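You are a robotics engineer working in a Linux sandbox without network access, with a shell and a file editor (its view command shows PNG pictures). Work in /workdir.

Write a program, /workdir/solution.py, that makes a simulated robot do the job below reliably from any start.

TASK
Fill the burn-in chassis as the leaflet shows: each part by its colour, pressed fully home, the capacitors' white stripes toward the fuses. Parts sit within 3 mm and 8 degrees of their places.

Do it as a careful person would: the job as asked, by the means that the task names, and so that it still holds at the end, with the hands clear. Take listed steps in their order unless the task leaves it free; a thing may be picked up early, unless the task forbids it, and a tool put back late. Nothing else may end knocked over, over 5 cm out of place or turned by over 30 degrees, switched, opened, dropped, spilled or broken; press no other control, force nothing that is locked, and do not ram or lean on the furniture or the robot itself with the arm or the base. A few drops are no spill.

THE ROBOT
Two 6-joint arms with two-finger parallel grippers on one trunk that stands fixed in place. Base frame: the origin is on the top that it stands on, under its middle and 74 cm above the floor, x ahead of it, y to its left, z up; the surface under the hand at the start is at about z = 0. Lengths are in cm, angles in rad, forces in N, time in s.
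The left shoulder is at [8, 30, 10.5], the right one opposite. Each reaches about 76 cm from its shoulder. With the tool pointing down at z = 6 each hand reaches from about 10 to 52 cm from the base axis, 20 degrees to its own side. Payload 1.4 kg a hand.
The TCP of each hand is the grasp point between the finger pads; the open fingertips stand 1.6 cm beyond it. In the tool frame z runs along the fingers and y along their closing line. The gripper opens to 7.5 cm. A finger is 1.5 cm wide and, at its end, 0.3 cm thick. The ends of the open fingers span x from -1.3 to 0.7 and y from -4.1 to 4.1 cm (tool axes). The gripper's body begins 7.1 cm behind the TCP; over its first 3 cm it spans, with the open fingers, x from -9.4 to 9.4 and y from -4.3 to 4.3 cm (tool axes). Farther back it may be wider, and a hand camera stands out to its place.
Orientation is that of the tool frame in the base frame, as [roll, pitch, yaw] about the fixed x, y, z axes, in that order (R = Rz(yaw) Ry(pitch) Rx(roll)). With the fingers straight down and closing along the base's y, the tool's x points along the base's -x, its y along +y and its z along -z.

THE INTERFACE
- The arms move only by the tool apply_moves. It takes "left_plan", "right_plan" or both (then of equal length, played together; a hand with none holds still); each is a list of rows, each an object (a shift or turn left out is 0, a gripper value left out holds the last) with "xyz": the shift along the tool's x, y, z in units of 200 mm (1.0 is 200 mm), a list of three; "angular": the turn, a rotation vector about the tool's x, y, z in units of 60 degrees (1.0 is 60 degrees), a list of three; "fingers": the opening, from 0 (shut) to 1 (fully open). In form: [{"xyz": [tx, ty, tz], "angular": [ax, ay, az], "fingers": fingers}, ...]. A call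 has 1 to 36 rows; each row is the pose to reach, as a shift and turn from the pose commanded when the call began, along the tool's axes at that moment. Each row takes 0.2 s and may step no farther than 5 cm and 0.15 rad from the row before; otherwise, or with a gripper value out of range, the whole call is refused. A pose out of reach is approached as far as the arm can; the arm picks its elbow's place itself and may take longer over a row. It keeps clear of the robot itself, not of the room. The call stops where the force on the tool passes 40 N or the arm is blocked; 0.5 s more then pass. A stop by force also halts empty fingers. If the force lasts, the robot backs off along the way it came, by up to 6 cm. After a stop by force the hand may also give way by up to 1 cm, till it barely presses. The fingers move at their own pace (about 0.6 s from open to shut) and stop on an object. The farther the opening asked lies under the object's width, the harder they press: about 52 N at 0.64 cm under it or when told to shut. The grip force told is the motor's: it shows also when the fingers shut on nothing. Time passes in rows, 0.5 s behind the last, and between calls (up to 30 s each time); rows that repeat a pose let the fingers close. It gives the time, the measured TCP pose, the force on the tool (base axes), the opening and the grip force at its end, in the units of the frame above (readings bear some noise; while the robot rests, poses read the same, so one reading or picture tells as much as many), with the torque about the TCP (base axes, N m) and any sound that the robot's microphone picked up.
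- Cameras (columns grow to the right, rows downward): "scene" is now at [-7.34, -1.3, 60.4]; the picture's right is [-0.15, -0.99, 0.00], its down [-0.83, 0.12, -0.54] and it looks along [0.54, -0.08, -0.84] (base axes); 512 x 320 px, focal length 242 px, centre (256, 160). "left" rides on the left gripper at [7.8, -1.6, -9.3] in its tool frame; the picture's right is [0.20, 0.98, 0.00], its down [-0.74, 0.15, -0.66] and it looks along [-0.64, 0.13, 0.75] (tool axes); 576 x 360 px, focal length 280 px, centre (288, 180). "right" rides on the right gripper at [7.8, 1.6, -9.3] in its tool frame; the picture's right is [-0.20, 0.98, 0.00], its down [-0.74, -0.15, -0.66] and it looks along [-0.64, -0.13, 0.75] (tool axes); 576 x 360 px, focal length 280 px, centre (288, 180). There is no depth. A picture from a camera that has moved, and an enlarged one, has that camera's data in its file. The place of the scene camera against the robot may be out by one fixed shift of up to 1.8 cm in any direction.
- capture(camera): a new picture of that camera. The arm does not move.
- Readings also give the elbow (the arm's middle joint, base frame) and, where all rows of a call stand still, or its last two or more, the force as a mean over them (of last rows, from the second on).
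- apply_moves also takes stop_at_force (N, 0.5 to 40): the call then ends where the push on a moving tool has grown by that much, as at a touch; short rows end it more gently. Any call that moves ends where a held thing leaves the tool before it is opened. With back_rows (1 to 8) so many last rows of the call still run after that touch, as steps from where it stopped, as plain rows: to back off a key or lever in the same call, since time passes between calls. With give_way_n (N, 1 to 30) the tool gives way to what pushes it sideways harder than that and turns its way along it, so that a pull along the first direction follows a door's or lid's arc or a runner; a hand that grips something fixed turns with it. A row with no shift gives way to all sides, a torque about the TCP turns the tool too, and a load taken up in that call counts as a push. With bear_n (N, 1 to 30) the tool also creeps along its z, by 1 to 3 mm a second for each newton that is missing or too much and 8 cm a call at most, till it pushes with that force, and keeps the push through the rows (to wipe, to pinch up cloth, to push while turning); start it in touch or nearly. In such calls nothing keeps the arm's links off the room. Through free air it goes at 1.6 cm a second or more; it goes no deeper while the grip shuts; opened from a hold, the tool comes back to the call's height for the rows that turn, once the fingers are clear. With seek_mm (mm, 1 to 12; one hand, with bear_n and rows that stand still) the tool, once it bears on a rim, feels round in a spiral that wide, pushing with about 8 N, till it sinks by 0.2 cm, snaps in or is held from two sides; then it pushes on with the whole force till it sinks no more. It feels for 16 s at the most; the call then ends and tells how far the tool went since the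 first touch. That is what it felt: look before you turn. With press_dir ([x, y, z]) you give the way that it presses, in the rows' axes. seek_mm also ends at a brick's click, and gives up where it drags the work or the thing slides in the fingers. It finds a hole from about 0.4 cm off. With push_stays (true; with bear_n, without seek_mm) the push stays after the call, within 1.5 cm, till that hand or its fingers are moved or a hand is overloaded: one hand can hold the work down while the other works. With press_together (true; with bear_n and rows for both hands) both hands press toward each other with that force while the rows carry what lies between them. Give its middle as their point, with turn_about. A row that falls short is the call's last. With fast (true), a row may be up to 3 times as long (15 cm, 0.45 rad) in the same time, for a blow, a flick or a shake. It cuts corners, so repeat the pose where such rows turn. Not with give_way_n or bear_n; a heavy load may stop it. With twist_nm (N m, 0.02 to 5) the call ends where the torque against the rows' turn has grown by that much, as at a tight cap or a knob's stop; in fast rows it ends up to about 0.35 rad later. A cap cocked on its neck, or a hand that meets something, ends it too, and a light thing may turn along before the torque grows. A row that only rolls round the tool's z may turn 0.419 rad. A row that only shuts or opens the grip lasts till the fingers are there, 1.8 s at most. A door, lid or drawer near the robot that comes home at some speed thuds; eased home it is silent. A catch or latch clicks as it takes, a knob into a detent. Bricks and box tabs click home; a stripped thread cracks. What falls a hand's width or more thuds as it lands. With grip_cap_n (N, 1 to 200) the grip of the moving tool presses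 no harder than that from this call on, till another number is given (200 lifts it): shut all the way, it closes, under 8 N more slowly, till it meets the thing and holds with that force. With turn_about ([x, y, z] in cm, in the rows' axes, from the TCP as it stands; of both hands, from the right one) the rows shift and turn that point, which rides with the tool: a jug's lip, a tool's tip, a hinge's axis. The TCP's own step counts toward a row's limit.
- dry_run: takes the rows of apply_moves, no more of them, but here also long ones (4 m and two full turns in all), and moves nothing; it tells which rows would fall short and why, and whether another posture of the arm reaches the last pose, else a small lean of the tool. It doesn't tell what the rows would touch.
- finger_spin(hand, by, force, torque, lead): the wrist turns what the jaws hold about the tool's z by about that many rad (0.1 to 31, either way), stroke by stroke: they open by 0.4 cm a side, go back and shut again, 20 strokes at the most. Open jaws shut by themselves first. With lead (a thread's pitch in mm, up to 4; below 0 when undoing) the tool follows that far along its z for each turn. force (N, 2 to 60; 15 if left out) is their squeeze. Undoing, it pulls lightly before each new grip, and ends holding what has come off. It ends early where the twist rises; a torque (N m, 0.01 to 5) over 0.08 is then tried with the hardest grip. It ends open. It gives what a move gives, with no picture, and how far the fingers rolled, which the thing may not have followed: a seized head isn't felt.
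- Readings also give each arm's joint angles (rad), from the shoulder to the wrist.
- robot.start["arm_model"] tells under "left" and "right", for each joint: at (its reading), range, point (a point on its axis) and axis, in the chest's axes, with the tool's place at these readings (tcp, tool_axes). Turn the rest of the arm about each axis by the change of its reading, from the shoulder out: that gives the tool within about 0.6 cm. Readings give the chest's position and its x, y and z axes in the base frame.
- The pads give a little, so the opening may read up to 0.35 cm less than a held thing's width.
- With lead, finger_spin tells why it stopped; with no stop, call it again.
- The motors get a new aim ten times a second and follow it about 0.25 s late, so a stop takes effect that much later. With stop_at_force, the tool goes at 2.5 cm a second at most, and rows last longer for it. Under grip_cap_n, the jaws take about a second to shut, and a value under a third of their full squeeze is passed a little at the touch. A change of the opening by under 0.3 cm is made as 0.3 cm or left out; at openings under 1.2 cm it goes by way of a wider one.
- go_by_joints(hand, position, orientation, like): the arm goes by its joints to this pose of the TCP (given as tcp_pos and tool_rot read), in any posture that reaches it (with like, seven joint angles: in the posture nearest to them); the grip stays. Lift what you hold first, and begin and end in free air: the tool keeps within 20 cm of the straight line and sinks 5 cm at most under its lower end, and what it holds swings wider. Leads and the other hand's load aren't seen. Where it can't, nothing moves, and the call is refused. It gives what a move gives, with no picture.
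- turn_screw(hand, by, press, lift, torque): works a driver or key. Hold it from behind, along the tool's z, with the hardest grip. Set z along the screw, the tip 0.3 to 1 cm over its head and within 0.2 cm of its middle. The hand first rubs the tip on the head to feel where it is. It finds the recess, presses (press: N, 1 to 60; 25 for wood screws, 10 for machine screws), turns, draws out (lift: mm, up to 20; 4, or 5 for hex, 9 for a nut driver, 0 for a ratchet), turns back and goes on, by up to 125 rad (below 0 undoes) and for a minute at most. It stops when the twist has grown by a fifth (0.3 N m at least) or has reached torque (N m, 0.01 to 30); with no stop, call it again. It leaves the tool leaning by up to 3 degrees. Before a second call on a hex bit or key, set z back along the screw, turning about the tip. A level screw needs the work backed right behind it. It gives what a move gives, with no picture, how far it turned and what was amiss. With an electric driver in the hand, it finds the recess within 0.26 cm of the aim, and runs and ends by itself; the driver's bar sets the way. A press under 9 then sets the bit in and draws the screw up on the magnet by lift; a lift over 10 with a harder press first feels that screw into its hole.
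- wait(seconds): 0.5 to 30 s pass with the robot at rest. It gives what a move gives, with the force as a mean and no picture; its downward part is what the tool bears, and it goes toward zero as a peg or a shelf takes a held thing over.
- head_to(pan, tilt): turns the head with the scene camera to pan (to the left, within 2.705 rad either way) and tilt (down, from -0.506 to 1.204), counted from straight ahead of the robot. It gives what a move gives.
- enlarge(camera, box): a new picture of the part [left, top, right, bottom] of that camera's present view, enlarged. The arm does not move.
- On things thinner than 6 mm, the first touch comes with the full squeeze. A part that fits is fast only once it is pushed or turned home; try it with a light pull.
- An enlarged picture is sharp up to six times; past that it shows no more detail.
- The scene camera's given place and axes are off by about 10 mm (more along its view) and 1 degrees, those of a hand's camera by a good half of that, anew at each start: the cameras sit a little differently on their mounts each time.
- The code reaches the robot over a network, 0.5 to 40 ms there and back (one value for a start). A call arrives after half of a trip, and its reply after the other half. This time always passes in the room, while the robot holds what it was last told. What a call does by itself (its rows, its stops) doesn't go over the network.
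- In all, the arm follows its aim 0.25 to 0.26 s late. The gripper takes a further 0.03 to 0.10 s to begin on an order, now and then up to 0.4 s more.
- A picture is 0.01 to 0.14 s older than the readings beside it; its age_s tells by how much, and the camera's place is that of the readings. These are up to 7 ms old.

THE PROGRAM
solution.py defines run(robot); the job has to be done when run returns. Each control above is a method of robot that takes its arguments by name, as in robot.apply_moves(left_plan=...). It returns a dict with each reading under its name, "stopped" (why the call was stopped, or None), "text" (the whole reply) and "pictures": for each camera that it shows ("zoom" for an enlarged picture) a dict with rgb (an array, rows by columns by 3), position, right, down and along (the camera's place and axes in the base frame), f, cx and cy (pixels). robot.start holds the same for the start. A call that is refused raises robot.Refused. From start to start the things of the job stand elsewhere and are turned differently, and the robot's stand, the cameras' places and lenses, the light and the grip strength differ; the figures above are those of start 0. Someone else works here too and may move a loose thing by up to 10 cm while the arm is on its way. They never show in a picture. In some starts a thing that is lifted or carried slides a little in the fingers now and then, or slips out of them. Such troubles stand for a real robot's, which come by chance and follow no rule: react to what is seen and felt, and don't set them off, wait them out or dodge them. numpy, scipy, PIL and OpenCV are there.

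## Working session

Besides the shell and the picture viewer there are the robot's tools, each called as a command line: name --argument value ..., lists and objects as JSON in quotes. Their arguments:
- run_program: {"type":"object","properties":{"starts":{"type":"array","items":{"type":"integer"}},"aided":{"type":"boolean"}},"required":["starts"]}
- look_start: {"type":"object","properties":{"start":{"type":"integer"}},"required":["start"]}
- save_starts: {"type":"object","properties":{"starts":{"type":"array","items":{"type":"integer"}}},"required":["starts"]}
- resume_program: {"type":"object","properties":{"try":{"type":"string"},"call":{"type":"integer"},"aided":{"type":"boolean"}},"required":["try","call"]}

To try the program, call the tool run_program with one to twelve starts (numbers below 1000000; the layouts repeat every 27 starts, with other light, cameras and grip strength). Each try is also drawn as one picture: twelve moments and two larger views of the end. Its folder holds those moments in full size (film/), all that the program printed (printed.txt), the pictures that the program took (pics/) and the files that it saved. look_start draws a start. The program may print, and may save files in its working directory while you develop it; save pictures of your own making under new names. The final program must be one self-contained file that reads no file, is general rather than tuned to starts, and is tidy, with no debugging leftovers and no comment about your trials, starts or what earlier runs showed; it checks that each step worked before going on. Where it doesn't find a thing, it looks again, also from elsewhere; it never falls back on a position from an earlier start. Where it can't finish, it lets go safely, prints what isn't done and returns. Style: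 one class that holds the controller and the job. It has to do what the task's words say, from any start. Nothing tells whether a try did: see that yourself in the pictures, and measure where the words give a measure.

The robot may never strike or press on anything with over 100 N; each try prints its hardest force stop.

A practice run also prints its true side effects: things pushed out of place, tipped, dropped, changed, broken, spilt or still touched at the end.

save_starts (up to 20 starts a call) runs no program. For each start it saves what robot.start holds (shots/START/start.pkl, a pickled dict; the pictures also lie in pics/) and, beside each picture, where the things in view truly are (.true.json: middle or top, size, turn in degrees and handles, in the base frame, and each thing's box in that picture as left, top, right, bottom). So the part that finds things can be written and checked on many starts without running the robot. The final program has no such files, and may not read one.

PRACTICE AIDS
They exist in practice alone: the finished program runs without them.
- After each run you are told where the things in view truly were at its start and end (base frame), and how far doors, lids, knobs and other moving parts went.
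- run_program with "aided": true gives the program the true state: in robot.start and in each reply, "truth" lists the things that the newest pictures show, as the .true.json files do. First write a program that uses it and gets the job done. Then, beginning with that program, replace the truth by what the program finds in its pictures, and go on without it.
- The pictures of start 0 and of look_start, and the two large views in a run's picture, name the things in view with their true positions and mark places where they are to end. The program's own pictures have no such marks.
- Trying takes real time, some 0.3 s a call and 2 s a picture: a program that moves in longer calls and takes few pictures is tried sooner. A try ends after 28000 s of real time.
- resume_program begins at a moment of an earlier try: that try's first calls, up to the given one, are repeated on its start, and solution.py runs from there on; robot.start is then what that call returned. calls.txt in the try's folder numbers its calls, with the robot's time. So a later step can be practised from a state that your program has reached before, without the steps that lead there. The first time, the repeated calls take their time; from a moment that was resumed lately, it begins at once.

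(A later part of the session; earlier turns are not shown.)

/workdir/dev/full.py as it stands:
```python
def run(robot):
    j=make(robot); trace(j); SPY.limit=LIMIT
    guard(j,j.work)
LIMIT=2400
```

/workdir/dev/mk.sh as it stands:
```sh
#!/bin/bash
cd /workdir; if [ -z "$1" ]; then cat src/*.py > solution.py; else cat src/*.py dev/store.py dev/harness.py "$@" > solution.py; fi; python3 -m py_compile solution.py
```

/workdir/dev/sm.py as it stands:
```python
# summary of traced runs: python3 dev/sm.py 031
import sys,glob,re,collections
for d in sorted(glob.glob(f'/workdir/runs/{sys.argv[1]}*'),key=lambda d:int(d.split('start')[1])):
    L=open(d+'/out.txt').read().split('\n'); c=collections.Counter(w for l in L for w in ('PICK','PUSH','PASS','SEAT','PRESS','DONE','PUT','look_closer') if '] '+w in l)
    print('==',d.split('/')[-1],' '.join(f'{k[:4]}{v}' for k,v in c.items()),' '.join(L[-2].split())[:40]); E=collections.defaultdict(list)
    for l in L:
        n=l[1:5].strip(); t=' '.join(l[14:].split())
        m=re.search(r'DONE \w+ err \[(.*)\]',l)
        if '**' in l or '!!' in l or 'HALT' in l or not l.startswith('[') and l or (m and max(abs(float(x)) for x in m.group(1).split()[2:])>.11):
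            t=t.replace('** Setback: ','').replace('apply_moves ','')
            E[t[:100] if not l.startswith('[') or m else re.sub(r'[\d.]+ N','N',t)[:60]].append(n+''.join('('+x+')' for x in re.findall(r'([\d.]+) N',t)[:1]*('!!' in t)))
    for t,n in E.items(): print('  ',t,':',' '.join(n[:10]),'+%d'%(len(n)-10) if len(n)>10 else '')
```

resume_program --try "047_start139" --call 554 --aided true

```text
start 139: the program ran to its end; ended at 1002 s after 170 calls; force stops 0; side effects: none; picture: runs/049_start139/film.png
truly, at the start (base frame, cm): blue plug-in capacitor middle [54.5, 12.0, 1.3], turned -100.0 degrees; brown plug-in capacitor middle [43.5, 22.3, 2.1], turned 105.0 degrees; brown plug-in capacitor middle [49.4, -28.0, 2.2], turned 24.0 degrees; blue plug-in capacitor middle [43.5, -39.7, 2.1], turned 147.0 degrees; orange plug-in relay middle [38.5, 13.0, 3.6], turned -90.0 degrees; orange plug-in relay middle [43.4, 26.6, 2.1], turned -90.0 degrees; orange plug-in relay middle [50.8, -17.2, 2.1], turned -105.0 degrees; red shorting link middle [38.4, -40.4, 1.4], turned 109.0 degrees; red shorting link middle [30.5, -31.5, 3.1], turned -90.0 degrees; yellow blade fuse middle [30.5, -25.0, 3.1], turned -90.0 degrees; blue blade fuse middle [30.5, 13.0, 3.1], turned -90.0 degrees; yellow blade fuse middle [29.3, 23.3, 1.3], turned 91.0 degrees; blue blade fuse middle [24.9, 16.5, 1.3], turned -93.0 degrees; burn-in chassis middle [37.5, -6.0, 2.5], turned -90.0 degrees; burn-in kit board middle [36.5, -6.0, 1.3], turned -90.0 degrees; burn-in leaflet middle [63.5, -13.0, 13.3], turned -90.0 degrees
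truly, at the end (base frame, cm): blue plug-in capacitor middle [42.7, -11.4, 5.8], turned -90.0 degrees; brown plug-in capacitor middle [42.7, -0.6, 5.8], turned -90.0 degrees; brown plug-in capacitor middle [42.7, -6.0, 5.8], turned -90.0 degrees; blue plug-in capacitor middle [42.7, 4.8, 5.8], turned -90.0 degrees; orange plug-in relay middle [37.3, 2.1, 5.2], turned -90.0 degrees; orange plug-in relay middle [37.3, -3.3, 5.2], turned 91.0 degrees; orange plug-in relay middle [37.3, -8.7, 5.2], turned -89.0 degrees; red shorting link middle [37.3, -16.8, 4.7], turned -90.0 degrees; red shorting link middle [42.7, -16.8, 4.7], turned -90.0 degrees; yellow blade fuse middle [30.5, -25.0, 3.1], turned -90.0 degrees; blue blade fuse middle [30.5, 13.0, 3.1], turned -90.0 degrees; yellow blade fuse middle [29.2, 23.3, 1.3], turned 91.0 degrees; blue blade fuse middle [24.9, 16.5, 1.3], turned -93.0 degrees; burn-in chassis middle [37.5, -6.0, 2.5], turned -90.0 degrees; burn-in kit board middle [36.5, -6.0, 1.3], turned -90.0 degrees; burn-in leaflet middle [63.5, -13.0, 13.3], turned -90.0 degrees
```

```bash
cd /workdir && sed -n 1,62p runs/049_start139/out.txt | cut -c1-170
```

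```text
[ 555  777.1]   held lean  18 roll -90 at [ 0.47 -0.01  1.73] score 0.88 share 0.96 shown 0.88 moved 0.00
[ 555  777.1]        err [0.11 0.02 0.1 ]
[ 555  777.1] SEAT K3 left lean  18 roll -90 at [ 0.47 -0.01  1.73]
[ 558  784.7]   held lean  19 roll -90 at [ 0.48 -0.01  1.71] score 0.26 share 0.70 shown 0.60 moved 0.03
[ 558  784.7]        err [-0.01  0.04  0.06]
[ 561  787.5]     pins [-0.55  2.44  4.35  0.58  0.34  0.67] grip [ 0.46 -0.01  1.75] err [ 0.14 -0.12 -0.02]
[ 564  789.6]     pins [0.15 0.21 3.45 0.14 0.18 0.62] grip [ 0.46 -0.    1.75] err [ 0.11 -0.03 -0.01]
[ 567  791.8]     pins [ 1.23 -0.01  5.05  0.07 -0.27 -0.38] grip [ 0.46 -0.    1.75] err [ 0.1  -0.05  0.06]
[ 570  794.0]     pins [ 1.66 -0.49  6.36 -0.13 -0.41 -0.37] grip [ 0.46 -0.    1.75] err [ 0.04 -0.09 -0.01]
[ 573  796.1]     pins [ 0.04 -0.51  6.41 -0.1   0.21  1.16] grip [ 0.46 -0.    1.74] err [ 0.1  -0.09 -0.01]
[ 574  798.6]   press (16,)
[ 575  800.5]       F [ 0.3  0.  14.5]
[ 577  801.4]     pins [-0.01 -0.18 -5.62  0.57  0.98  1.1 ] grip [ 0.46 -0.    1.75] err [ 0.12 -0.08 -0.01]
[ 577  801.4]   press (21, 27, 33)
[ 580  807.4]       F [-0.9  0.2 29.8]
[ 584  812.2] PRESS K3
[ 587  814.7]   proud 0.15 lean 1.8 left tilt 25 err [ 0.08 -0.04 -0.05]
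[ 591  819.4]   press (np.float64(22.0), np.float64(36.0))
[ 593  823.2]       F [ 0.5  0.6 36.8]
[ 596  826.1]   proud 0.07 lean 0.4 left tilt 26 err [ 0.08 -0.04 -0.05]
[ 596  826.1] DONE K3 err [ 0.08 -0.04 -0.05]
[ 596  826.1] PICK J1 right red [ -6.82 -25.55   3.88] cost 0.04  lean   0 roll  90 at [0.   0.   1.38] tilt 3 open 2.8
[ 600  836.9]   located red link [ -6.88 -25.57   3.91] [-0.01  0.01 -1.  ] m 0.99 err [ 0.12 -0.06  0.01]
[ 607  844.5]   closed right w 1.11 lean   0 roll -90 at [0.04 0.   1.17] miss [-0.03  0.01 -0.07]
[ 609  846.4]   held lean   1 roll -90 at [0.13 0.   0.99] score 0.67 share 1.00 shown 0.84 moved 0.22
[ 609  846.4]        err [ 0.12 -0.13  0.16]
[ 609  846.4] SEAT J1 right lean   1 roll -90 at [0.13 0.   0.99]
[ 612  852.8]   held lean   0 roll  90 at [0.1  0.   1.02] score 0.63 share 1.00 shown 0.82 moved 0.07
[ 612  852.8]        err [ 0.16 -0.14  0.13]
[ 615  855.3]     pins [-1.56  1.42  5.57 -0.77  0.61 -0.34] grip [ 0.07 -0.    1.05] err [ 0.09 -0.05  0.05]
[ 618  857.5]     pins [ 0.82  1.06  5.56 -1.03  0.61  2.49] grip [ 0.07 -0.    1.06] err [0.13 0.03 0.05]
[ 621  859.6]     pins [ 0.66  0.25  4.81  0.42  0.66 -0.95] grip [ 0.06 -0.    1.07] err [ 0.11 -0.01 -0.03]
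[ 622  862.0]   press (16,)
[ 623  864.0]       F [-0.3 -0.6 10.9]
[ 625  864.7]     pins [ -0.49   0.04 -11.74  -0.87   2.88  -0.18] grip [0.07 0.   1.05] err [0.08 0.02 0.01]
[ 625  864.7]   press (21, 27, 33)
[ 628  870.6]       F [ 3.   1.3 28.7]
[ 632  875.2] PRESS J1
[ 635  877.8]   proud 0.21 lean 0.2 right tilt 0 err [ 0.12 -0.02 -0.21]
[ 639  882.8]   press (np.float64(22.0), np.float64(36.0))
[ 641  886.6]       F [-1.2  0.3 31.2]
[ 644  888.9]   proud 0.10 lean 0.4 right tilt 0 err [ 0.12 -0.02 -0.01]
[ 644  888.9] DONE J1 err [ 0.12 -0.02 -0.01]
[ 644  888.9] PICK J2 right red [  1.56 -34.     1.7 ] cost 3.01  lean  90 roll   0 at [0.58 0.   0.8 ] tilt 1 open 4.7
[ 646  892.8]   located red link [  1.81 -34.32   1.58] [-0.94 -0.34 -0.02] m 1.09 err [ 0.16 -0.19  0.16]
[ 654  902.5]   closed right w 3.00 lean 104 roll  -0 at [0.32 0.   1.25] miss [ 0.17  0.07 -0.3 ]
[ 656  904.2]   held lean 105 roll   0 at [ 0.37 -0.    1.17] score 0.71 share 0.89 shown 0.83 moved 0.12
[ 656  904.2]        err [ 0.24 -0.21  0.24]
[ 656  904.2] PASS right cost 3.02
[ 656  904.2]   meeting [ 0.18 -0.49  1.05 -1.31 -0.77  1.74] lean-150 roll -90 at [0.64 0.   1.57] room 0.40
[ 658  910.2]   held lean 106 roll   0 at [0.41 0.01 1.13] score 0.78 share 0.92 shown 0.82 moved 0.07
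[ 658  910.2]        err [ 0.21 -0.08  0.12]
[ 660  914.3]   offered [ 0.02  0.11 -0.03  0.06 -0.16 -0.06]
[ 665  921.0]   closed left w 1.11 lean-150 roll -90 at [0.69 0.   1.46] miss [-0.05 -0.01  0.12]
[ 669  925.3]   held lean-148 roll -90 at [ 0.84 -0.01  1.24] score 0.33 share 0.87 shown 0.68 moved 0.32
[ 669  925.3]        err [ 0.   -0.01  0.14]
[ 670  929.6] PASS left cost 1.95
[ 670  929.6]   meeting [-0.23 -0.73  1.01 -0.86  0.85 -1.74] lean   0 roll 180 at [0.   0.   1.74] room 0.56
[ 672  934.6]   held lean-150 roll -90 at [ 0.86 -0.01  1.26] score 0.47 share 0.87 shown 0.72 moved 0.07
[ 672  934.6]        err [0.15 0.08 0.07]
[ 674  940.4]   offered [ 0.29 -0.13 -0.1  -0.29 -0.63  0.36]
[ 679  947.0]   closed right w 3.02 lean   0 roll-180 at [-0.    0.    1.77] miss [-0.03  0.05  0.05]
```

```bash
cd /workdir && dev/mk.sh dev/trace.py dev/full.py && rm -rf /tmp/src_050 && cp -r src /tmp/src_050 && df -h /workdir | tail -1
```

```text
/dev/vda        252G   22G   61G  26% /
```

run_program --starts '[139,151,152,153,158,160,162,163,164,170,174,177]' --aided true

```text
start 139: the program ran to its end; ended at 1730 s after 1244 calls; force stops 0; side effects: none; picture: runs/050_start139/film.png
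truly, at the start (base frame, cm): blue plug-in capacitor middle [54.5, 12.0, 1.3], turned -100.0 degrees; brown plug-in capacitor middle [43.5, 22.3, 2.1], turned 105.0 degrees; brown plug-in capacitor middle [49.4, -28.0, 2.2], turned 24.0 degrees; blue plug-in capacitor middle [43.5, -39.7, 2.1], turned 147.0 degrees; orange plug-in relay middle [38.5, 13.0, 3.6], turned -90.0 degrees; orange plug-in relay middle [43.4, 26.6, 2.1], turned -90.0 degrees; orange plug-in relay middle [50.8, -17.2, 2.1], turned -105.0 degrees; red shorting link middle [38.4, -40.4, 1.4], turned 109.0 degrees; red shorting link middle [30.5, -31.5, 3.1], turned -90.0 degrees; yellow blade fuse middle [30.5, -25.0, 3.1], turned -90.0 degrees; blue blade fuse middle [30.5, 13.0, 3.1], turned -90.0 degrees; yellow blade fuse middle [29.3, 23.3, 1.3], turned 91.0 degrees; blue blade fuse middle [24.9, 16.5, 1.3], turned -93.0 degrees; burn-in chassis middle [37.5, -6.0, 2.5], turned -90.0 degrees; burn-in kit board middle [36.5, -6.0, 1.3], turned -90.0 degrees; burn-in leaflet middle [63.5, -13.0, 13.3], turned -90.0 degrees
truly, at the end (base frame, cm): blue plug-in capacitor middle [42.7, -11.4, 5.8], turned -90.0 degrees; brown plug-in capacitor middle [42.7, -0.6, 5.8], turned -90.0 degrees; brown plug-in capacitor middle [42.8, -6.0, 5.8], turned -90.0 degrees; blue plug-in capacitor middle [42.8, 4.8, 5.8], turned -90.0 degrees; orange plug-in relay middle [37.4, 2.1, 5.2], turned -90.0 degrees; orange plug-in relay middle [37.3, -3.3, 5.2], turned 90.0 degrees; orange plug-in relay middle [37.3, -8.7, 5.2], turned -90.0 degrees; red shorting link middle [37.3, -16.8, 4.7], turned 90.0 degrees; red shorting link middle [42.7, -16.8, 4.7], turned 90.0 degrees; yellow blade fuse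 middle [32.2, 4.8, 4.7], turned 90.0 degrees; blue blade fuse middle [32.2, -0.6, 4.7], turned -90.0 degrees; yellow blade fuse middle [32.1, -6.0, 4.7], turned -90.0 degrees; blue blade fuse middle [32.1, -11.4, 4.7], turned 90.0 degrees; burn-in chassis middle [37.5, -6.0, 2.5], turned -90.0 degrees; burn-in kit board middle [36.5, -6.0, 1.3], turned -90.0 degrees

start 151: the program ran to its end; ended at 1803 s after 1340 calls; force stops 0; side effects: none; picture: runs/050_start151/film.png
truly, at the start (base frame, cm): blue plug-in capacitor middle [45.9, -5.0, 2.0], turned 90.0 degrees; brown plug-in capacitor middle [45.8, 4.0, 2.0], turned -108.0 degrees; brown plug-in capacitor middle [41.5, -40.0, 4.2], turned 0.0 degrees; blue plug-in capacitor middle [38.9, -55.7, 2.1], turned 73.0 degrees; orange plug-in relay middle [30.4, 0.2, 2.6], turned -78.0 degrees; orange plug-in relay middle [37.0, 13.5, 2.1], turned 158.0 degrees; orange plug-in relay middle [44.7, -23.8, 2.1], turned 11.0 degrees; red shorting link middle [38.3, -46.4, 1.4], turned -5.0 degrees; red shorting link middle [25.5, -46.5, 3.1], turned -90.0 degrees; yellow blade fuse middle [25.5, -40.0, 3.1], turned -90.0 degrees; blue blade fuse middle [25.7, -5.3, 3.1], turned 98.0 degrees; yellow blade fuse middle [25.5, 4.5, 3.1], turned -90.0 degrees; blue blade fuse middle [16.6, -1.0, 1.3], turned -163.0 degrees
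truly, at the end (base frame, cm): blue plug-in capacitor middle [37.7, -10.2, 5.8], turned -90.0 degrees; brown plug-in capacitor middle [37.7, -21.0, 5.8], turned -90.0 degrees; brown plug-in capacitor middle [37.6, -15.6, 5.8], turned -90.0 degrees; blue plug-in capacitor middle [37.7, -26.4, 5.8], turned -90.0 degrees; orange plug-in relay middle [32.3, -18.4, 5.2], turned 90.0 degrees; orange plug-in relay middle [32.3, -13.0, 5.2], turned 90.0 degrees; orange plug-in relay middle [32.3, -23.8, 5.2], turned 90.0 degrees; red shorting link middle [32.3, -31.9, 4.7], turned -90.0 degrees; red shorting link middle [37.7, -31.8, 4.7], turned 90.0 degrees; yellow blade fuse middle [27.1, -21.1, 4.7], turned 90.0 degrees; blue blade fuse middle [27.1, -15.7, 4.7], turned 90.0 degrees; yellow blade fuse middle [27.1, -10.3, 4.7], turned -90.0 degrees; blue blade fuse middle [27.1, -26.4, 4.8], turned 90.0 degrees; burn-in chassis middle [32.5, -21.1, 2.5], turned -90.0 degrees; burn-in kit board middle [31.5, -21.0, 1.3], turned -90.0 degrees

start 152: the program ran to its end; ended at 1572 s after 1225 calls; force stops 0; side effects: none; picture: runs/050_start152/film.png
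truly, at the start (base frame, cm): blue plug-in capacitor middle [45.6, 6.0, 3.1], turned -125.0 degrees; brown plug-in capacitor middle [39.3, 16.1, 2.1], turned -139.0 degrees; brown plug-in capacitor middle [50.0, -34.9, 2.0], turned -9.0 degrees; blue plug-in capacitor middle [42.1, -42.3, 2.1], turned 164.0 degrees; orange plug-in relay middle [38.5, 3.0, 3.6], turned -90.0 degrees; orange plug-in relay middle [45.9, 19.2, 2.1], turned -90.0 degrees; orange plug-in relay middle [50.6, -18.9, 2.1], turned -12.0 degrees; red shorting link middle [47.4, -50.3, 1.4], turned -22.0 degrees; red shorting link middle [30.5, -41.5, 3.1], turned -90.0 degrees; yellow blade fuse middle [30.5, -35.0, 3.1], turned -90.0 degrees; blue blade fuse middle [24.6, 7.1, 1.3], turned -179.0 degrees; yellow blade fuse middle [30.5, 9.5, 3.1], turned -90.0 degrees; blue blade fuse middle [21.1, 4.1, 1.3], turned 172.0 degrees; burn-in chassis middle [37.5, -16.0, 2.5], turned -90.0 degrees; burn-in kit board middle [36.5, -16.0, 1.3], turned -90.0 degrees; burn-in leaflet middle [63.5, -23.0, 13.3], turned -90.0 degrees
truly, at the end (base frame, cm): blue plug-in capacitor middle [42.7, -21.4, 5.8], turned -90.0 degrees; brown plug-in capacitor middle [42.7, -10.6, 5.8], turned -90.0 degrees; brown plug-in capacitor middle [42.7, -16.0, 5.8], turned -90.0 degrees; blue plug-in capacitor middle [42.7, -5.2, 5.8], turned -90.0 degrees; orange plug-in relay middle [37.3, -7.9, 5.2], turned -90.0 degrees; orange plug-in relay middle [37.3, -13.3, 5.2], turned -90.0 degrees; orange plug-in relay middle [37.3, -18.7, 5.2], turned 90.0 degrees; red shorting link middle [37.3, -26.8, 4.7], turned 90.0 degrees; red shorting link middle [42.7, -26.8, 4.7], turned -91.0 degrees; yellow blade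 fuse middle [32.1, -16.0, 4.7], turned -90.0 degrees; blue blade fuse middle [32.1, -10.6, 4.7], turned -90.0 degrees; yellow blade fuse middle [32.1, -5.2, 4.7], turned -90.0 degrees; blue blade fuse middle [32.1, -21.4, 4.7], turned -90.0 degrees

start 153: the program ran to its end; ended at 1791 s after 1320 calls; force stops 1, the hardest at 42 N; side effects: none; picture: runs/050_start153/film.png
truly, at the start (base frame, cm): blue plug-in capacitor middle [46.5, 8.0, 4.2], turned -90.0 degrees; brown plug-in capacitor middle [50.8, 12.5, 2.0], turned -47.0 degrees; brown plug-in capacitor middle [46.5, -30.0, 4.2], turned 0.0 degrees; blue plug-in capacitor middle [41.2, -44.5, 2.1], turned 89.0 degrees; orange plug-in relay middle [50.9, 3.6, 2.1], turned 94.0 degrees; orange plug-in relay middle [36.5, 21.7, 2.1], turned 25.0 degrees; orange plug-in relay middle [42.0, -32.7, 2.1], turned -112.0 degrees; red shorting link middle [45.3, -41.0, 1.4], turned 48.0 degrees; red shorting link middle [37.5, -38.4, 3.1], turned -18.0 degrees; yellow blade fuse middle [30.5, -30.0, 3.1], turned -90.0 degrees; blue blade fuse middle [23.6, 4.1, 1.3], turned -94.0 degrees; yellow blade fuse middle [26.9, 13.3, 1.3], turned -94.0 degrees; blue blade fuse middle [18.4, 14.4, 0.5], turned -4.0 degrees; burn-in chassis middle [37.5, -11.0, 2.5], turned -90.0 degrees; burn-in kit board middle [36.5, -11.0, 1.3], turned -90.0 degrees; burn-in leaflet middle [63.5, -18.0, 13.3], turned -90.0 degrees
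truly, at the end (base frame, cm): blue plug-in capacitor middle [42.7, -0.2, 5.8], turned -90.0 degrees; brown plug-in capacitor middle [42.7, -11.0, 5.8], turned -90.0 degrees; brown plug-in capacitor middle [42.7, -5.6, 5.8], turned -90.0 degrees; blue plug-in capacitor middle [42.7, -16.4, 5.8], turned -90.0 degrees; orange plug-in relay middle [37.3, -13.7, 5.2], turned 91.0 degrees; orange plug-in relay middle [37.3, -2.9, 5.2], turned 89.0 degrees; orange plug-in relay middle [37.3, -8.3, 5.2], turned -89.0 degrees; red shorting link middle [37.3, -21.8, 4.7], turned -91.0 degrees; red shorting link middle [42.7, -21.8, 4.7], turned 91.0 degrees; yellow blade fuse middle [32.1, -0.2, 4.7], turned -90.0 degrees; blue blade fuse middle [32.1, -5.6, 4.7], turned 90.0 degrees; yellow blade fuse middle [32.1, -11.0, 4.7], turned 90.0 degrees; blue blade fuse middle [32.1, -16.4, 4.7], turned 90.0 degrees

start 158: the program ran to its end; ended at 1897 s after 1367 calls; force stops 0; side effects: none; picture: runs/050_start158/film.png
truly, at the start (base frame, cm): blue plug-in capacitor middle [36.3, -2.1, 2.0], turned 180.0 degrees; brown plug-in capacitor middle [36.5, 3.2, 2.1], turned 180.0 degrees; brown plug-in capacitor middle [44.7, -35.7, 2.1], turned 20.0 degrees; blue plug-in capacitor middle [44.6, -45.8, 2.0], turned -10.0 degrees; orange plug-in relay middle [44.8, -9.1, 2.1], turned -18.0 degrees; orange plug-in relay middle [36.3, 10.5, 2.1], turned 115.0 degrees; orange plug-in relay middle [33.5, -40.0, 3.6], turned -90.0 degrees; red shorting link middle [45.8, -51.4, 1.4], turned -67.0 degrees; red shorting link middle [25.5, -46.5, 3.1], turned -90.0 degrees; yellow blade fuse middle [25.5, -40.0, 3.1], turned -90.0 degrees; blue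 blade fuse middle [26.5, 0.4, 2.4], turned 0.0 degrees; yellow blade fuse middle [16.2, 6.7, 1.3], turned -144.0 degrees; blue blade fuse middle [11.1, -1.9, 0.5], turned 28.0 degrees
truly, at the end (base frame, cm): blue plug-in capacitor middle [37.7, -26.5, 5.8], turned -90.0 degrees; brown plug-in capacitor middle [37.7, -21.1, 5.8], turned -90.0 degrees; brown plug-in capacitor middle [37.7, -15.7, 5.8], turned -90.0 degrees; blue plug-in capacitor middle [37.7, -10.3, 5.8], turned -90.0 degrees; orange plug-in relay middle [32.3, -23.7, 5.2], turned -89.0 degrees; orange plug-in relay middle [32.3, -18.4, 5.2], turned -89.0 degrees; orange plug-in relay middle [32.3, -13.0, 5.2], turned -90.0 degrees; red shorting link middle [32.3, -31.9, 4.7], turned -90.0 degrees; red shorting link middle [37.7, -31.9, 4.7], turned 90.0 degrees; yellow blade fuse middle [27.1, -10.3, 4.7], turned -90.0 degrees; blue blade fuse middle [27.1, -26.5, 4.7], turned 90.0 degrees; yellow blade fuse middle [27.1, -21.0, 4.7], turned -90.0 degrees; blue blade fuse middle [27.1, -15.7, 4.7], turned 90.0 degrees; burn-in chassis middle [32.5, -21.1, 2.5], turned -90.0 degrees; burn-in kit board middle [31.5, -21.0, 1.3], turned -90.0 degrees

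start 160: the program ran to its end; ended at 1669 s after 1374 calls; force stops 1, the hardest at 40 N; side effects: none; picture: runs/050_start160/film.png
truly, at the start (base frame, cm): blue plug-in capacitor middle [45.1, -2.7, 2.1], turned -169.0 degrees; brown plug-in capacitor middle [40.2, 10.8, 3.8], turned 8.0 degrees; brown plug-in capacitor middle [44.6, -28.0, 2.0], turned -173.0 degrees; blue plug-in capacitor middle [37.8, -37.3, 2.2], turned 126.0 degrees; orange plug-in relay middle [33.5, 8.0, 3.6], turned -90.0 degrees; orange plug-in relay middle [33.5, 22.2, 2.1], turned -100.0 degrees; orange plug-in relay middle [30.3, -32.1, 2.5], turned -40.0 degrees; red shorting link middle [45.6, -36.6, 1.4], turned -108.0 degrees; red shorting link middle [31.7, -45.9, 1.4], turned 77.0 degrees; yellow blade fuse middle [25.5, -30.0, 3.1], turned -90.0 degrees; blue blade fuse middle [25.5, 8.0, 3.1], turned -90.0 degrees; yellow blade fuse middle [25.5, 14.5, 3.1], turned -90.0 degrees; blue blade fuse middle [15.2, 8.7, 1.2], turned -59.0 degrees; burn-in leaflet middle [58.9, -20.2, 13.3], turned -91.0 degrees; burn-in chassis middle [32.5, -11.0, 2.5], turned -90.0 degrees; burn-in kit board middle [31.5, -11.0, 1.3], turned -90.0 degrees
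truly, at the end (base frame, cm): blue plug-in capacitor middle [37.7, -0.2, 5.8], turned -90.0 degrees; brown plug-in capacitor middle [37.7, -5.6, 5.8], turned -90.0 degrees; brown plug-in capacitor middle [37.7, -11.0, 5.8], turned -90.0 degrees; blue plug-in capacitor middle [37.7, -16.4, 5.8], turned -90.0 degrees; orange plug-in relay middle [32.3, -2.9, 5.2], turned -90.0 degrees; orange plug-in relay middle [32.3, -8.3, 5.2], turned 90.0 degrees; orange plug-in relay middle [32.3, -13.7, 5.2], turned -90.0 degrees; red shorting link middle [32.3, -21.8, 4.7], turned 90.0 degrees; red shorting link middle [37.7, -21.8, 4.7], turned -91.0 degrees; yellow blade fuse middle [27.1, -11.0, 4.7], turned 90.0 degrees; blue blade fuse middle [27.1, -5.6, 4.7], turned -90.0 degrees; yellow blade fuse middle [27.1, -0.2, 4.7], turned -90.0 degrees; blue blade fuse middle [27.1, -16.4, 4.7], turned 90.0 degrees

start 162: the program ran to its end; ended at 2277 s after 1775 calls; force stops 0; side effects: none; picture: runs/050_start162/film.png
truly, at the start (base frame, cm): blue plug-in capacitor middle [41.9, 12.6, 2.1], turned 155.0 degrees; brown plug-in capacitor middle [42.6, 25.7, 2.1], turned 135.0 degrees; brown plug-in capacitor middle [43.1, -26.2, 2.1], turned 7.0 degrees; blue plug-in capacitor middle [43.0, -36.1, 2.1], turned 147.0 degrees; orange plug-in relay middle [38.5, 13.0, 3.6], turned -90.0 degrees; orange plug-in relay middle [51.0, 20.1, 2.1], turned -89.0 degrees; orange plug-in relay middle [38.5, -25.0, 3.6], turned -90.0 degrees; red shorting link middle [53.5, -37.7, 1.2], turned 73.0 degrees; red shorting link middle [30.5, -31.5, 3.1], turned -90.0 degrees; yellow blade fuse middle [30.5, -25.0, 3.1], turned -90.0 degrees; blue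 blade fuse middle [32.0, 9.8, 2.0], turned -179.0 degrees; yellow blade fuse middle [31.3, 26.7, 1.3], turned -123.0 degrees; blue blade fuse middle [26.9, 21.0, 1.3], turned 152.0 degrees; burn-in chassis middle [37.5, -6.0, 2.5], turned -90.0 degrees; burn-in kit board middle [36.5, -6.0, 1.3], turned -90.0 degrees; burn-in leaflet middle [63.5, -13.0, 13.3], turned -90.0 degrees
truly, at the end (base frame, cm): blue plug-in capacitor middle [42.7, 4.8, 5.8], turned -90.0 degrees; brown plug-in capacitor middle [42.7, -0.6, 5.8], turned -90.0 degrees; brown plug-in capacitor middle [42.7, -6.0, 5.8], turned -90.0 degrees; blue plug-in capacitor middle [42.7, -11.4, 5.8], turned -90.0 degrees; orange plug-in relay middle [37.3, -3.3, 5.2], turned -89.0 degrees; orange plug-in relay middle [37.3, -8.7, 5.2], turned -90.0 degrees; orange plug-in relay middle [37.3, 2.1, 5.2], turned -90.0 degrees; red shorting link middle [37.3, -16.8, 4.7], turned 90.0 degrees; red shorting link middle [42.7, -16.8, 4.7], turned -90.0 degrees; yellow blade fuse middle [32.1, 4.8, 4.7], turned 90.0 degrees; blue blade fuse middle [32.1, -11.4, 4.7], turned 90.0 degrees; yellow blade fuse middle [32.1, -6.0, 4.7], turned 90.0 degrees; blue blade fuse middle [32.1, -0.6, 4.7], turned 90.0 degrees; burn-in chassis middle [37.5, -6.0, 2.5], turned -90.0 degrees; burn-in kit board middle [36.5, -6.0, 1.3], turned -90.0 degrees

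start 163: the program ran to its end; ended at 1724 s after 1301 calls; force stops 0; side effects: none; picture: runs/050_start163/film.png
truly, at the start (base frame, cm): blue plug-in capacitor middle [42.1, 3.1, 2.1], turned 7.0 degrees; brown plug-in capacitor middle [42.4, 10.4, 2.1], turned -159.0 degrees; brown plug-in capacitor middle [46.1, -31.8, 2.0], turned 100.0 degrees; blue plug-in capacitor middle [46.5, -41.0, 4.2], turned -90.0 degrees; orange plug-in relay middle [54.4, 6.5, 1.3], turned 12.0 degrees; orange plug-in relay middle [39.9, 14.8, 2.1], turned -167.0 degrees; orange plug-in relay middle [38.5, -35.0, 3.6], turned -90.0 degrees; red shorting link middle [52.6, -53.1, 1.1], turned -114.0 degrees; red shorting link middle [35.8, -45.5, 1.4], turned 13.0 degrees; yellow blade fuse middle [30.5, -35.0, 3.1], turned -90.0 degrees; blue blade fuse middle [30.5, 3.0, 3.1], turned -90.0 degrees; yellow blade fuse middle [25.4, 12.8, 1.3], turned -145.0 degrees; blue blade fuse middle [18.7, -2.2, 0.8], turned 171.0 degrees; burn-in chassis middle [37.5, -16.0, 2.5], turned -90.0 degrees; burn-in kit board middle [36.5, -16.0, 1.3], turned -90.0 degrees; burn-in leaflet middle [63.5, -23.0, 13.3], turned -90.0 degrees
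truly, at the end (base frame, cm): blue plug-in capacitor middle [42.7, -21.4, 5.8], turned -90.0 degrees; brown plug-in capacitor middle [42.7, -10.6, 5.8], turned -90.0 degrees; brown plug-in capacitor middle [42.7, -16.0, 5.8], turned -90.0 degrees; blue plug-in capacitor middle [42.7, -5.2, 5.8], turned -90.0 degrees; orange plug-in relay middle [37.3, -18.7, 5.2], turned 90.0 degrees; orange plug-in relay middle [37.3, -13.3, 5.2], turned 90.0 degrees; orange plug-in relay middle [37.3, -7.9, 5.2], turned -90.0 degrees; red shorting link middle [37.3, -26.8, 4.7], turned -90.0 degrees; red shorting link middle [42.7, -26.8, 4.7], turned -91.0 degrees; yellow blade fuse middle [32.1, -5.2, 4.7], turned 90.0 degrees; blue blade fuse middle [32.1, -10.7, 4.8], turned -90.0 degrees; yellow blade fuse middle [32.1, -16.0, 4.7], turned 90.0 degrees; blue blade fuse middle [32.1, -21.4, 4.7], turned 90.0 degrees

start 164: the program ran to its end; ended at 2128 s after 1641 calls; force stops 1, the hardest at 40 N; side effects: none; picture: runs/050_start164/film.png
truly, at the start (base frame, cm): blue plug-in capacitor middle [54.3, 11.7, 1.3], turned -76.0 degrees; brown plug-in capacitor middle [56.0, 21.4, 1.2], turned -14.0 degrees; brown plug-in capacitor middle [50.4, -25.9, 2.0], turned -35.0 degrees; blue plug-in capacitor middle [41.4, -29.7, 2.0], turned -168.0 degrees; orange plug-in relay middle [50.5, 2.7, 2.1], turned -36.0 degrees; orange plug-in relay middle [37.8, 28.0, 2.1], turned 14.0 degrees; orange plug-in relay middle [50.2, -20.4, 2.1], turned 143.0 degrees; red shorting link middle [47.2, -35.3, 1.4], turned 4.0 degrees; red shorting link middle [35.5, -36.6, 1.4], turned -95.0 degrees; yellow blade fuse middle [30.5, -25.0, 3.1],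 turned -90.0 degrees; blue blade fuse middle [30.5, 13.0, 3.1], turned -90.0 degrees; yellow blade fuse middle [30.4, 26.8, 1.3], turned -27.0 degrees; blue blade fuse middle [24.7, 17.5, 1.3], turned 13.0 degrees; burn-in chassis middle [37.5, -6.0, 2.5], turned -90.0 degrees; burn-in kit board middle [36.5, -6.0, 1.3], turned -90.0 degrees; burn-in leaflet middle [63.5, -13.0, 13.3], turned -90.0 degrees
truly, at the end (base frame, cm): blue plug-in capacitor middle [42.8, 4.8, 5.9], turned -90.0 degrees; brown plug-in capacitor middle [42.8, -0.6, 5.8], turned -90.0 degrees; brown plug-in capacitor middle [42.8, -6.0, 5.8], turned -90.0 degrees; blue plug-in capacitor middle [42.7, -11.4, 5.8], turned -90.0 degrees; orange plug-in relay middle [37.3, -8.7, 5.2], turned -89.0 degrees; orange plug-in relay middle [37.3, 2.1, 5.2], turned 90.0 degrees; orange plug-in relay middle [37.3, -3.3, 5.2], turned -91.0 degrees; red shorting link middle [37.3, -16.8, 4.7], turned 90.0 degrees; red shorting link middle [42.7, -16.8, 4.7], turned -90.0 degrees; yellow blade fuse middle [32.1, 4.8, 4.7], turned -90.0 degrees; blue blade fuse middle [32.1, -0.6, 4.7], turned -90.0 degrees; yellow blade fuse middle [32.1, -6.0, 4.7], turned -90.0 degrees; blue blade fuse middle [32.1, -11.4, 4.7], turned 90.0 degrees; burn-in chassis middle [37.5, -6.0, 2.5], turned -90.0 degrees; burn-in kit board middle [36.5, -6.0, 1.3], turned -90.0 degrees

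start 170: the program ran to its end; ended at 1858 s after 1322 calls; force stops 0; side effects: none; picture: runs/050_start170/film.png
truly, at the start (base frame, cm): blue plug-in capacitor middle [49.4, 5.5, 2.1], turned -161.0 degrees; brown plug-in capacitor middle [60.9, 10.1, 1.3], turned -37.0 degrees; brown plug-in capacitor middle [44.4, -37.8, 2.0], turned -90.0 degrees; blue plug-in capacitor middle [41.8, -41.7, 2.0], turned 165.0 degrees; orange plug-in relay middle [50.3, -2.5, 2.1], turned -73.0 degrees; orange plug-in relay middle [45.8, 19.4, 2.1], turned -26.0 degrees; orange plug-in relay middle [37.6, -31.9, 3.3], turned 12.0 degrees; red shorting link middle [50.9, -45.2, 1.4], turned -65.0 degrees; yellow blade fuse middle [30.5, -35.0, 3.1], turned -90.0 degrees; blue blade fuse middle [30.2, 14.2, 1.3], turned -7.0 degrees; yellow blade fuse middle [30.7, 19.0, 1.3], turned -112.0 degrees; blue blade fuse middle [21.4, 7.9, 1.3], turned 43.0 degrees; burn-in chassis middle [37.5, -16.0, 2.5], turned -90.0 degrees; burn-in kit board middle [36.5, -16.0, 1.3], turned -90.0 degrees; burn-in leaflet middle [63.5, -23.0, 13.3], turned -90.0 degrees
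truly, at the end (base frame, cm): blue plug-in capacitor middle [42.7, -5.2, 5.8], turned -90.0 degrees; brown plug-in capacitor middle [42.7, -10.6, 5.8], turned -90.0 degrees; brown plug-in capacitor middle [42.7, -16.0, 5.8], turned -90.0 degrees; blue plug-in capacitor middle [42.7, -21.4, 5.8], turned -90.0 degrees; orange plug-in relay middle [37.3, -18.7, 5.2], turned 90.0 degrees; orange plug-in relay middle [37.3, -13.3, 5.2], turned 90.0 degrees; orange plug-in relay middle [37.3, -7.9, 5.2], turned 90.0 degrees; red shorting link middle [37.3, -26.8, 4.7], turned 90.0 degrees; red shorting link middle [42.7, -26.8, 4.7], turned -91.0 degrees; yellow blade fuse middle [32.1, -5.2, 4.7], turned -90.0 degrees; blue blade fuse middle [32.1, -10.6, 4.7], turned 90.0 degrees; yellow blade fuse middle [32.1, -16.0, 4.7], turned -90.0 degrees; blue blade fuse middle [32.1, -21.4, 4.7], turned 90.0 degrees

start 174: the program ran to its end; ended at 3433 s after 1607 calls; force stops 1, the hardest at 40 N; side effects: none; picture: runs/050_start174/film.png
truly, at the start (base frame, cm): blue plug-in capacitor middle [41.5, 1.7, 2.1], turned 178.0 degrees; brown plug-in capacitor middle [45.4, 12.8, 2.1], turned -104.0 degrees; brown plug-in capacitor middle [50.8, -29.2, 2.1], turned 155.0 degrees; blue plug-in capacitor middle [48.3, -44.4, 2.1], turned -89.0 degrees; orange plug-in relay middle [56.3, 1.9, 1.3], turned -88.0 degrees; orange plug-in relay middle [38.7, 18.4, 2.1], turned -143.0 degrees; orange plug-in relay middle [38.5, -35.0, 3.6], turned -90.0 degrees; red shorting link middle [33.9, -35.2, 1.4], turned 175.0 degrees; red shorting link middle [36.2, -50.2, 1.4], turned 104.0 degrees; yellow blade fuse middle [30.5, -35.0, 3.1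], turned -90.0 degrees; blue blade fuse middle [24.3, -2.1, 1.3], turned -104.0 degrees; yellow blade fuse middle [23.7, 8.8, 1.3], turned -29.0 degrees; blue blade fuse middle [18.8, 4.2, 0.7], turned 103.0 degrees; burn-in chassis middle [37.5, -16.0, 2.5], turned -90.0 degrees; burn-in kit board middle [36.5, -16.0, 1.3], turned -90.0 degrees; burn-in leaflet middle [63.5, -23.0, 13.3], turned -90.0 degrees
truly, at the end (base frame, cm): blue plug-in capacitor middle [42.7, -21.4, 5.8], turned -90.0 degrees; brown plug-in capacitor middle [42.7, -16.0, 5.8], turned -90.0 degrees; brown plug-in capacitor middle [42.8, -10.6, 5.8], turned -90.0 degrees; blue plug-in capacitor middle [42.8, -5.2, 5.8], turned -90.0 degrees; orange plug-in relay middle [58.0, 1.3, 1.3], turned -100.0 degrees; orange plug-in relay middle [37.3, -13.3, 5.2], turned -90.0 degrees; orange plug-in relay middle [37.3, -7.9, 5.2], turned -90.0 degrees; red shorting link middle [37.3, -26.8, 4.7], turned 90.0 degrees; red shorting link middle [42.7, -26.8, 4.7], turned 90.0 degrees; yellow blade fuse middle [32.1, -5.2, 4.7], turned 90.0 degrees; blue blade fuse middle [32.1, -21.4, 4.7], turned 90.0 degrees; yellow blade fuse middle [32.1, -16.0, 4.7], turned 90.0 degrees; blue blade fuse middle [32.1, -10.6, 4.7], turned -90.0 degrees

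start 177: the program ran to its end; ended at 1519 s after 1089 calls; force stops 0; side effects: none; picture: runs/050_start177/film.png
truly, at the start (base frame, cm): blue plug-in capacitor middle [55.0, 4.7, 1.3], turned 84.0 degrees; brown plug-in capacitor middle [44.6, 14.6, 2.1], turned 119.0 degrees; brown plug-in capacitor middle [42.6, -33.5, 2.1], turned 158.0 degrees; blue plug-in capacitor middle [42.9, -42.1, 2.1], turned 169.0 degrees; orange plug-in relay middle [49.4, 5.8, 2.6], turned 162.0 degrees; orange plug-in relay middle [54.1, 13.5, 1.8], turned 134.0 degrees; orange plug-in relay middle [50.3, -27.9, 2.1], turned -125.0 degrees; red shorting link middle [40.8, -51.1, 1.4], turned -171.0 degrees; red shorting link middle [30.5, -41.5, 3.1], turned -90.0 degrees; yellow blade fuse middle [30.5, -35.0, 3.1], turned -90.0 degrees; blue blade fuse middle [30.5, 3.0, 3.1], turned -90.0 degrees; yellow blade fuse middle [28.8, 15.9, 1.3], turned -176.0 degrees; blue blade fuse middle [22.4, 7.0, 1.3], turned -23.0 degrees; burn-in chassis middle [37.5, -16.0, 2.5], turned -90.0 degrees; burn-in kit board middle [36.5, -16.0, 1.3], turned -90.0 degrees; burn-in leaflet middle [63.5, -23.0, 13.3], turned -90.0 degrees
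truly, at the end (base frame, cm): blue plug-in capacitor middle [42.7, -5.2, 5.8], turned -90.0 degrees; brown plug-in capacitor middle [42.7, -10.6, 5.8], turned -90.0 degrees; brown plug-in capacitor middle [42.7, -16.0, 5.8], turned -90.0 degrees; blue plug-in capacitor middle [42.7, -21.4, 5.8], turned -90.0 degrees; orange plug-in relay middle [37.3, -18.7, 5.2], turned -90.0 degrees; orange plug-in relay middle [37.3, -13.3, 5.2], turned 90.0 degrees; orange plug-in relay middle [37.3, -7.9, 5.2], turned -90.0 degrees; red shorting link middle [37.3, -26.8, 4.7], turned 90.0 degrees; red shorting link middle [42.7, -26.8, 4.7], turned 90.0 degrees; yellow blade fuse middle [32.1, -5.2, 4.7], turned -90.0 degrees; blue blade fuse middle [32.1, -10.6, 4.7], turned -90.0 degrees; yellow blade fuse middle [32.1, -16.0, 4.7], turned -90.0 degrees; blue blade fuse middle [32.1, -21.4, 4.7], turned 90.0 degrees
```

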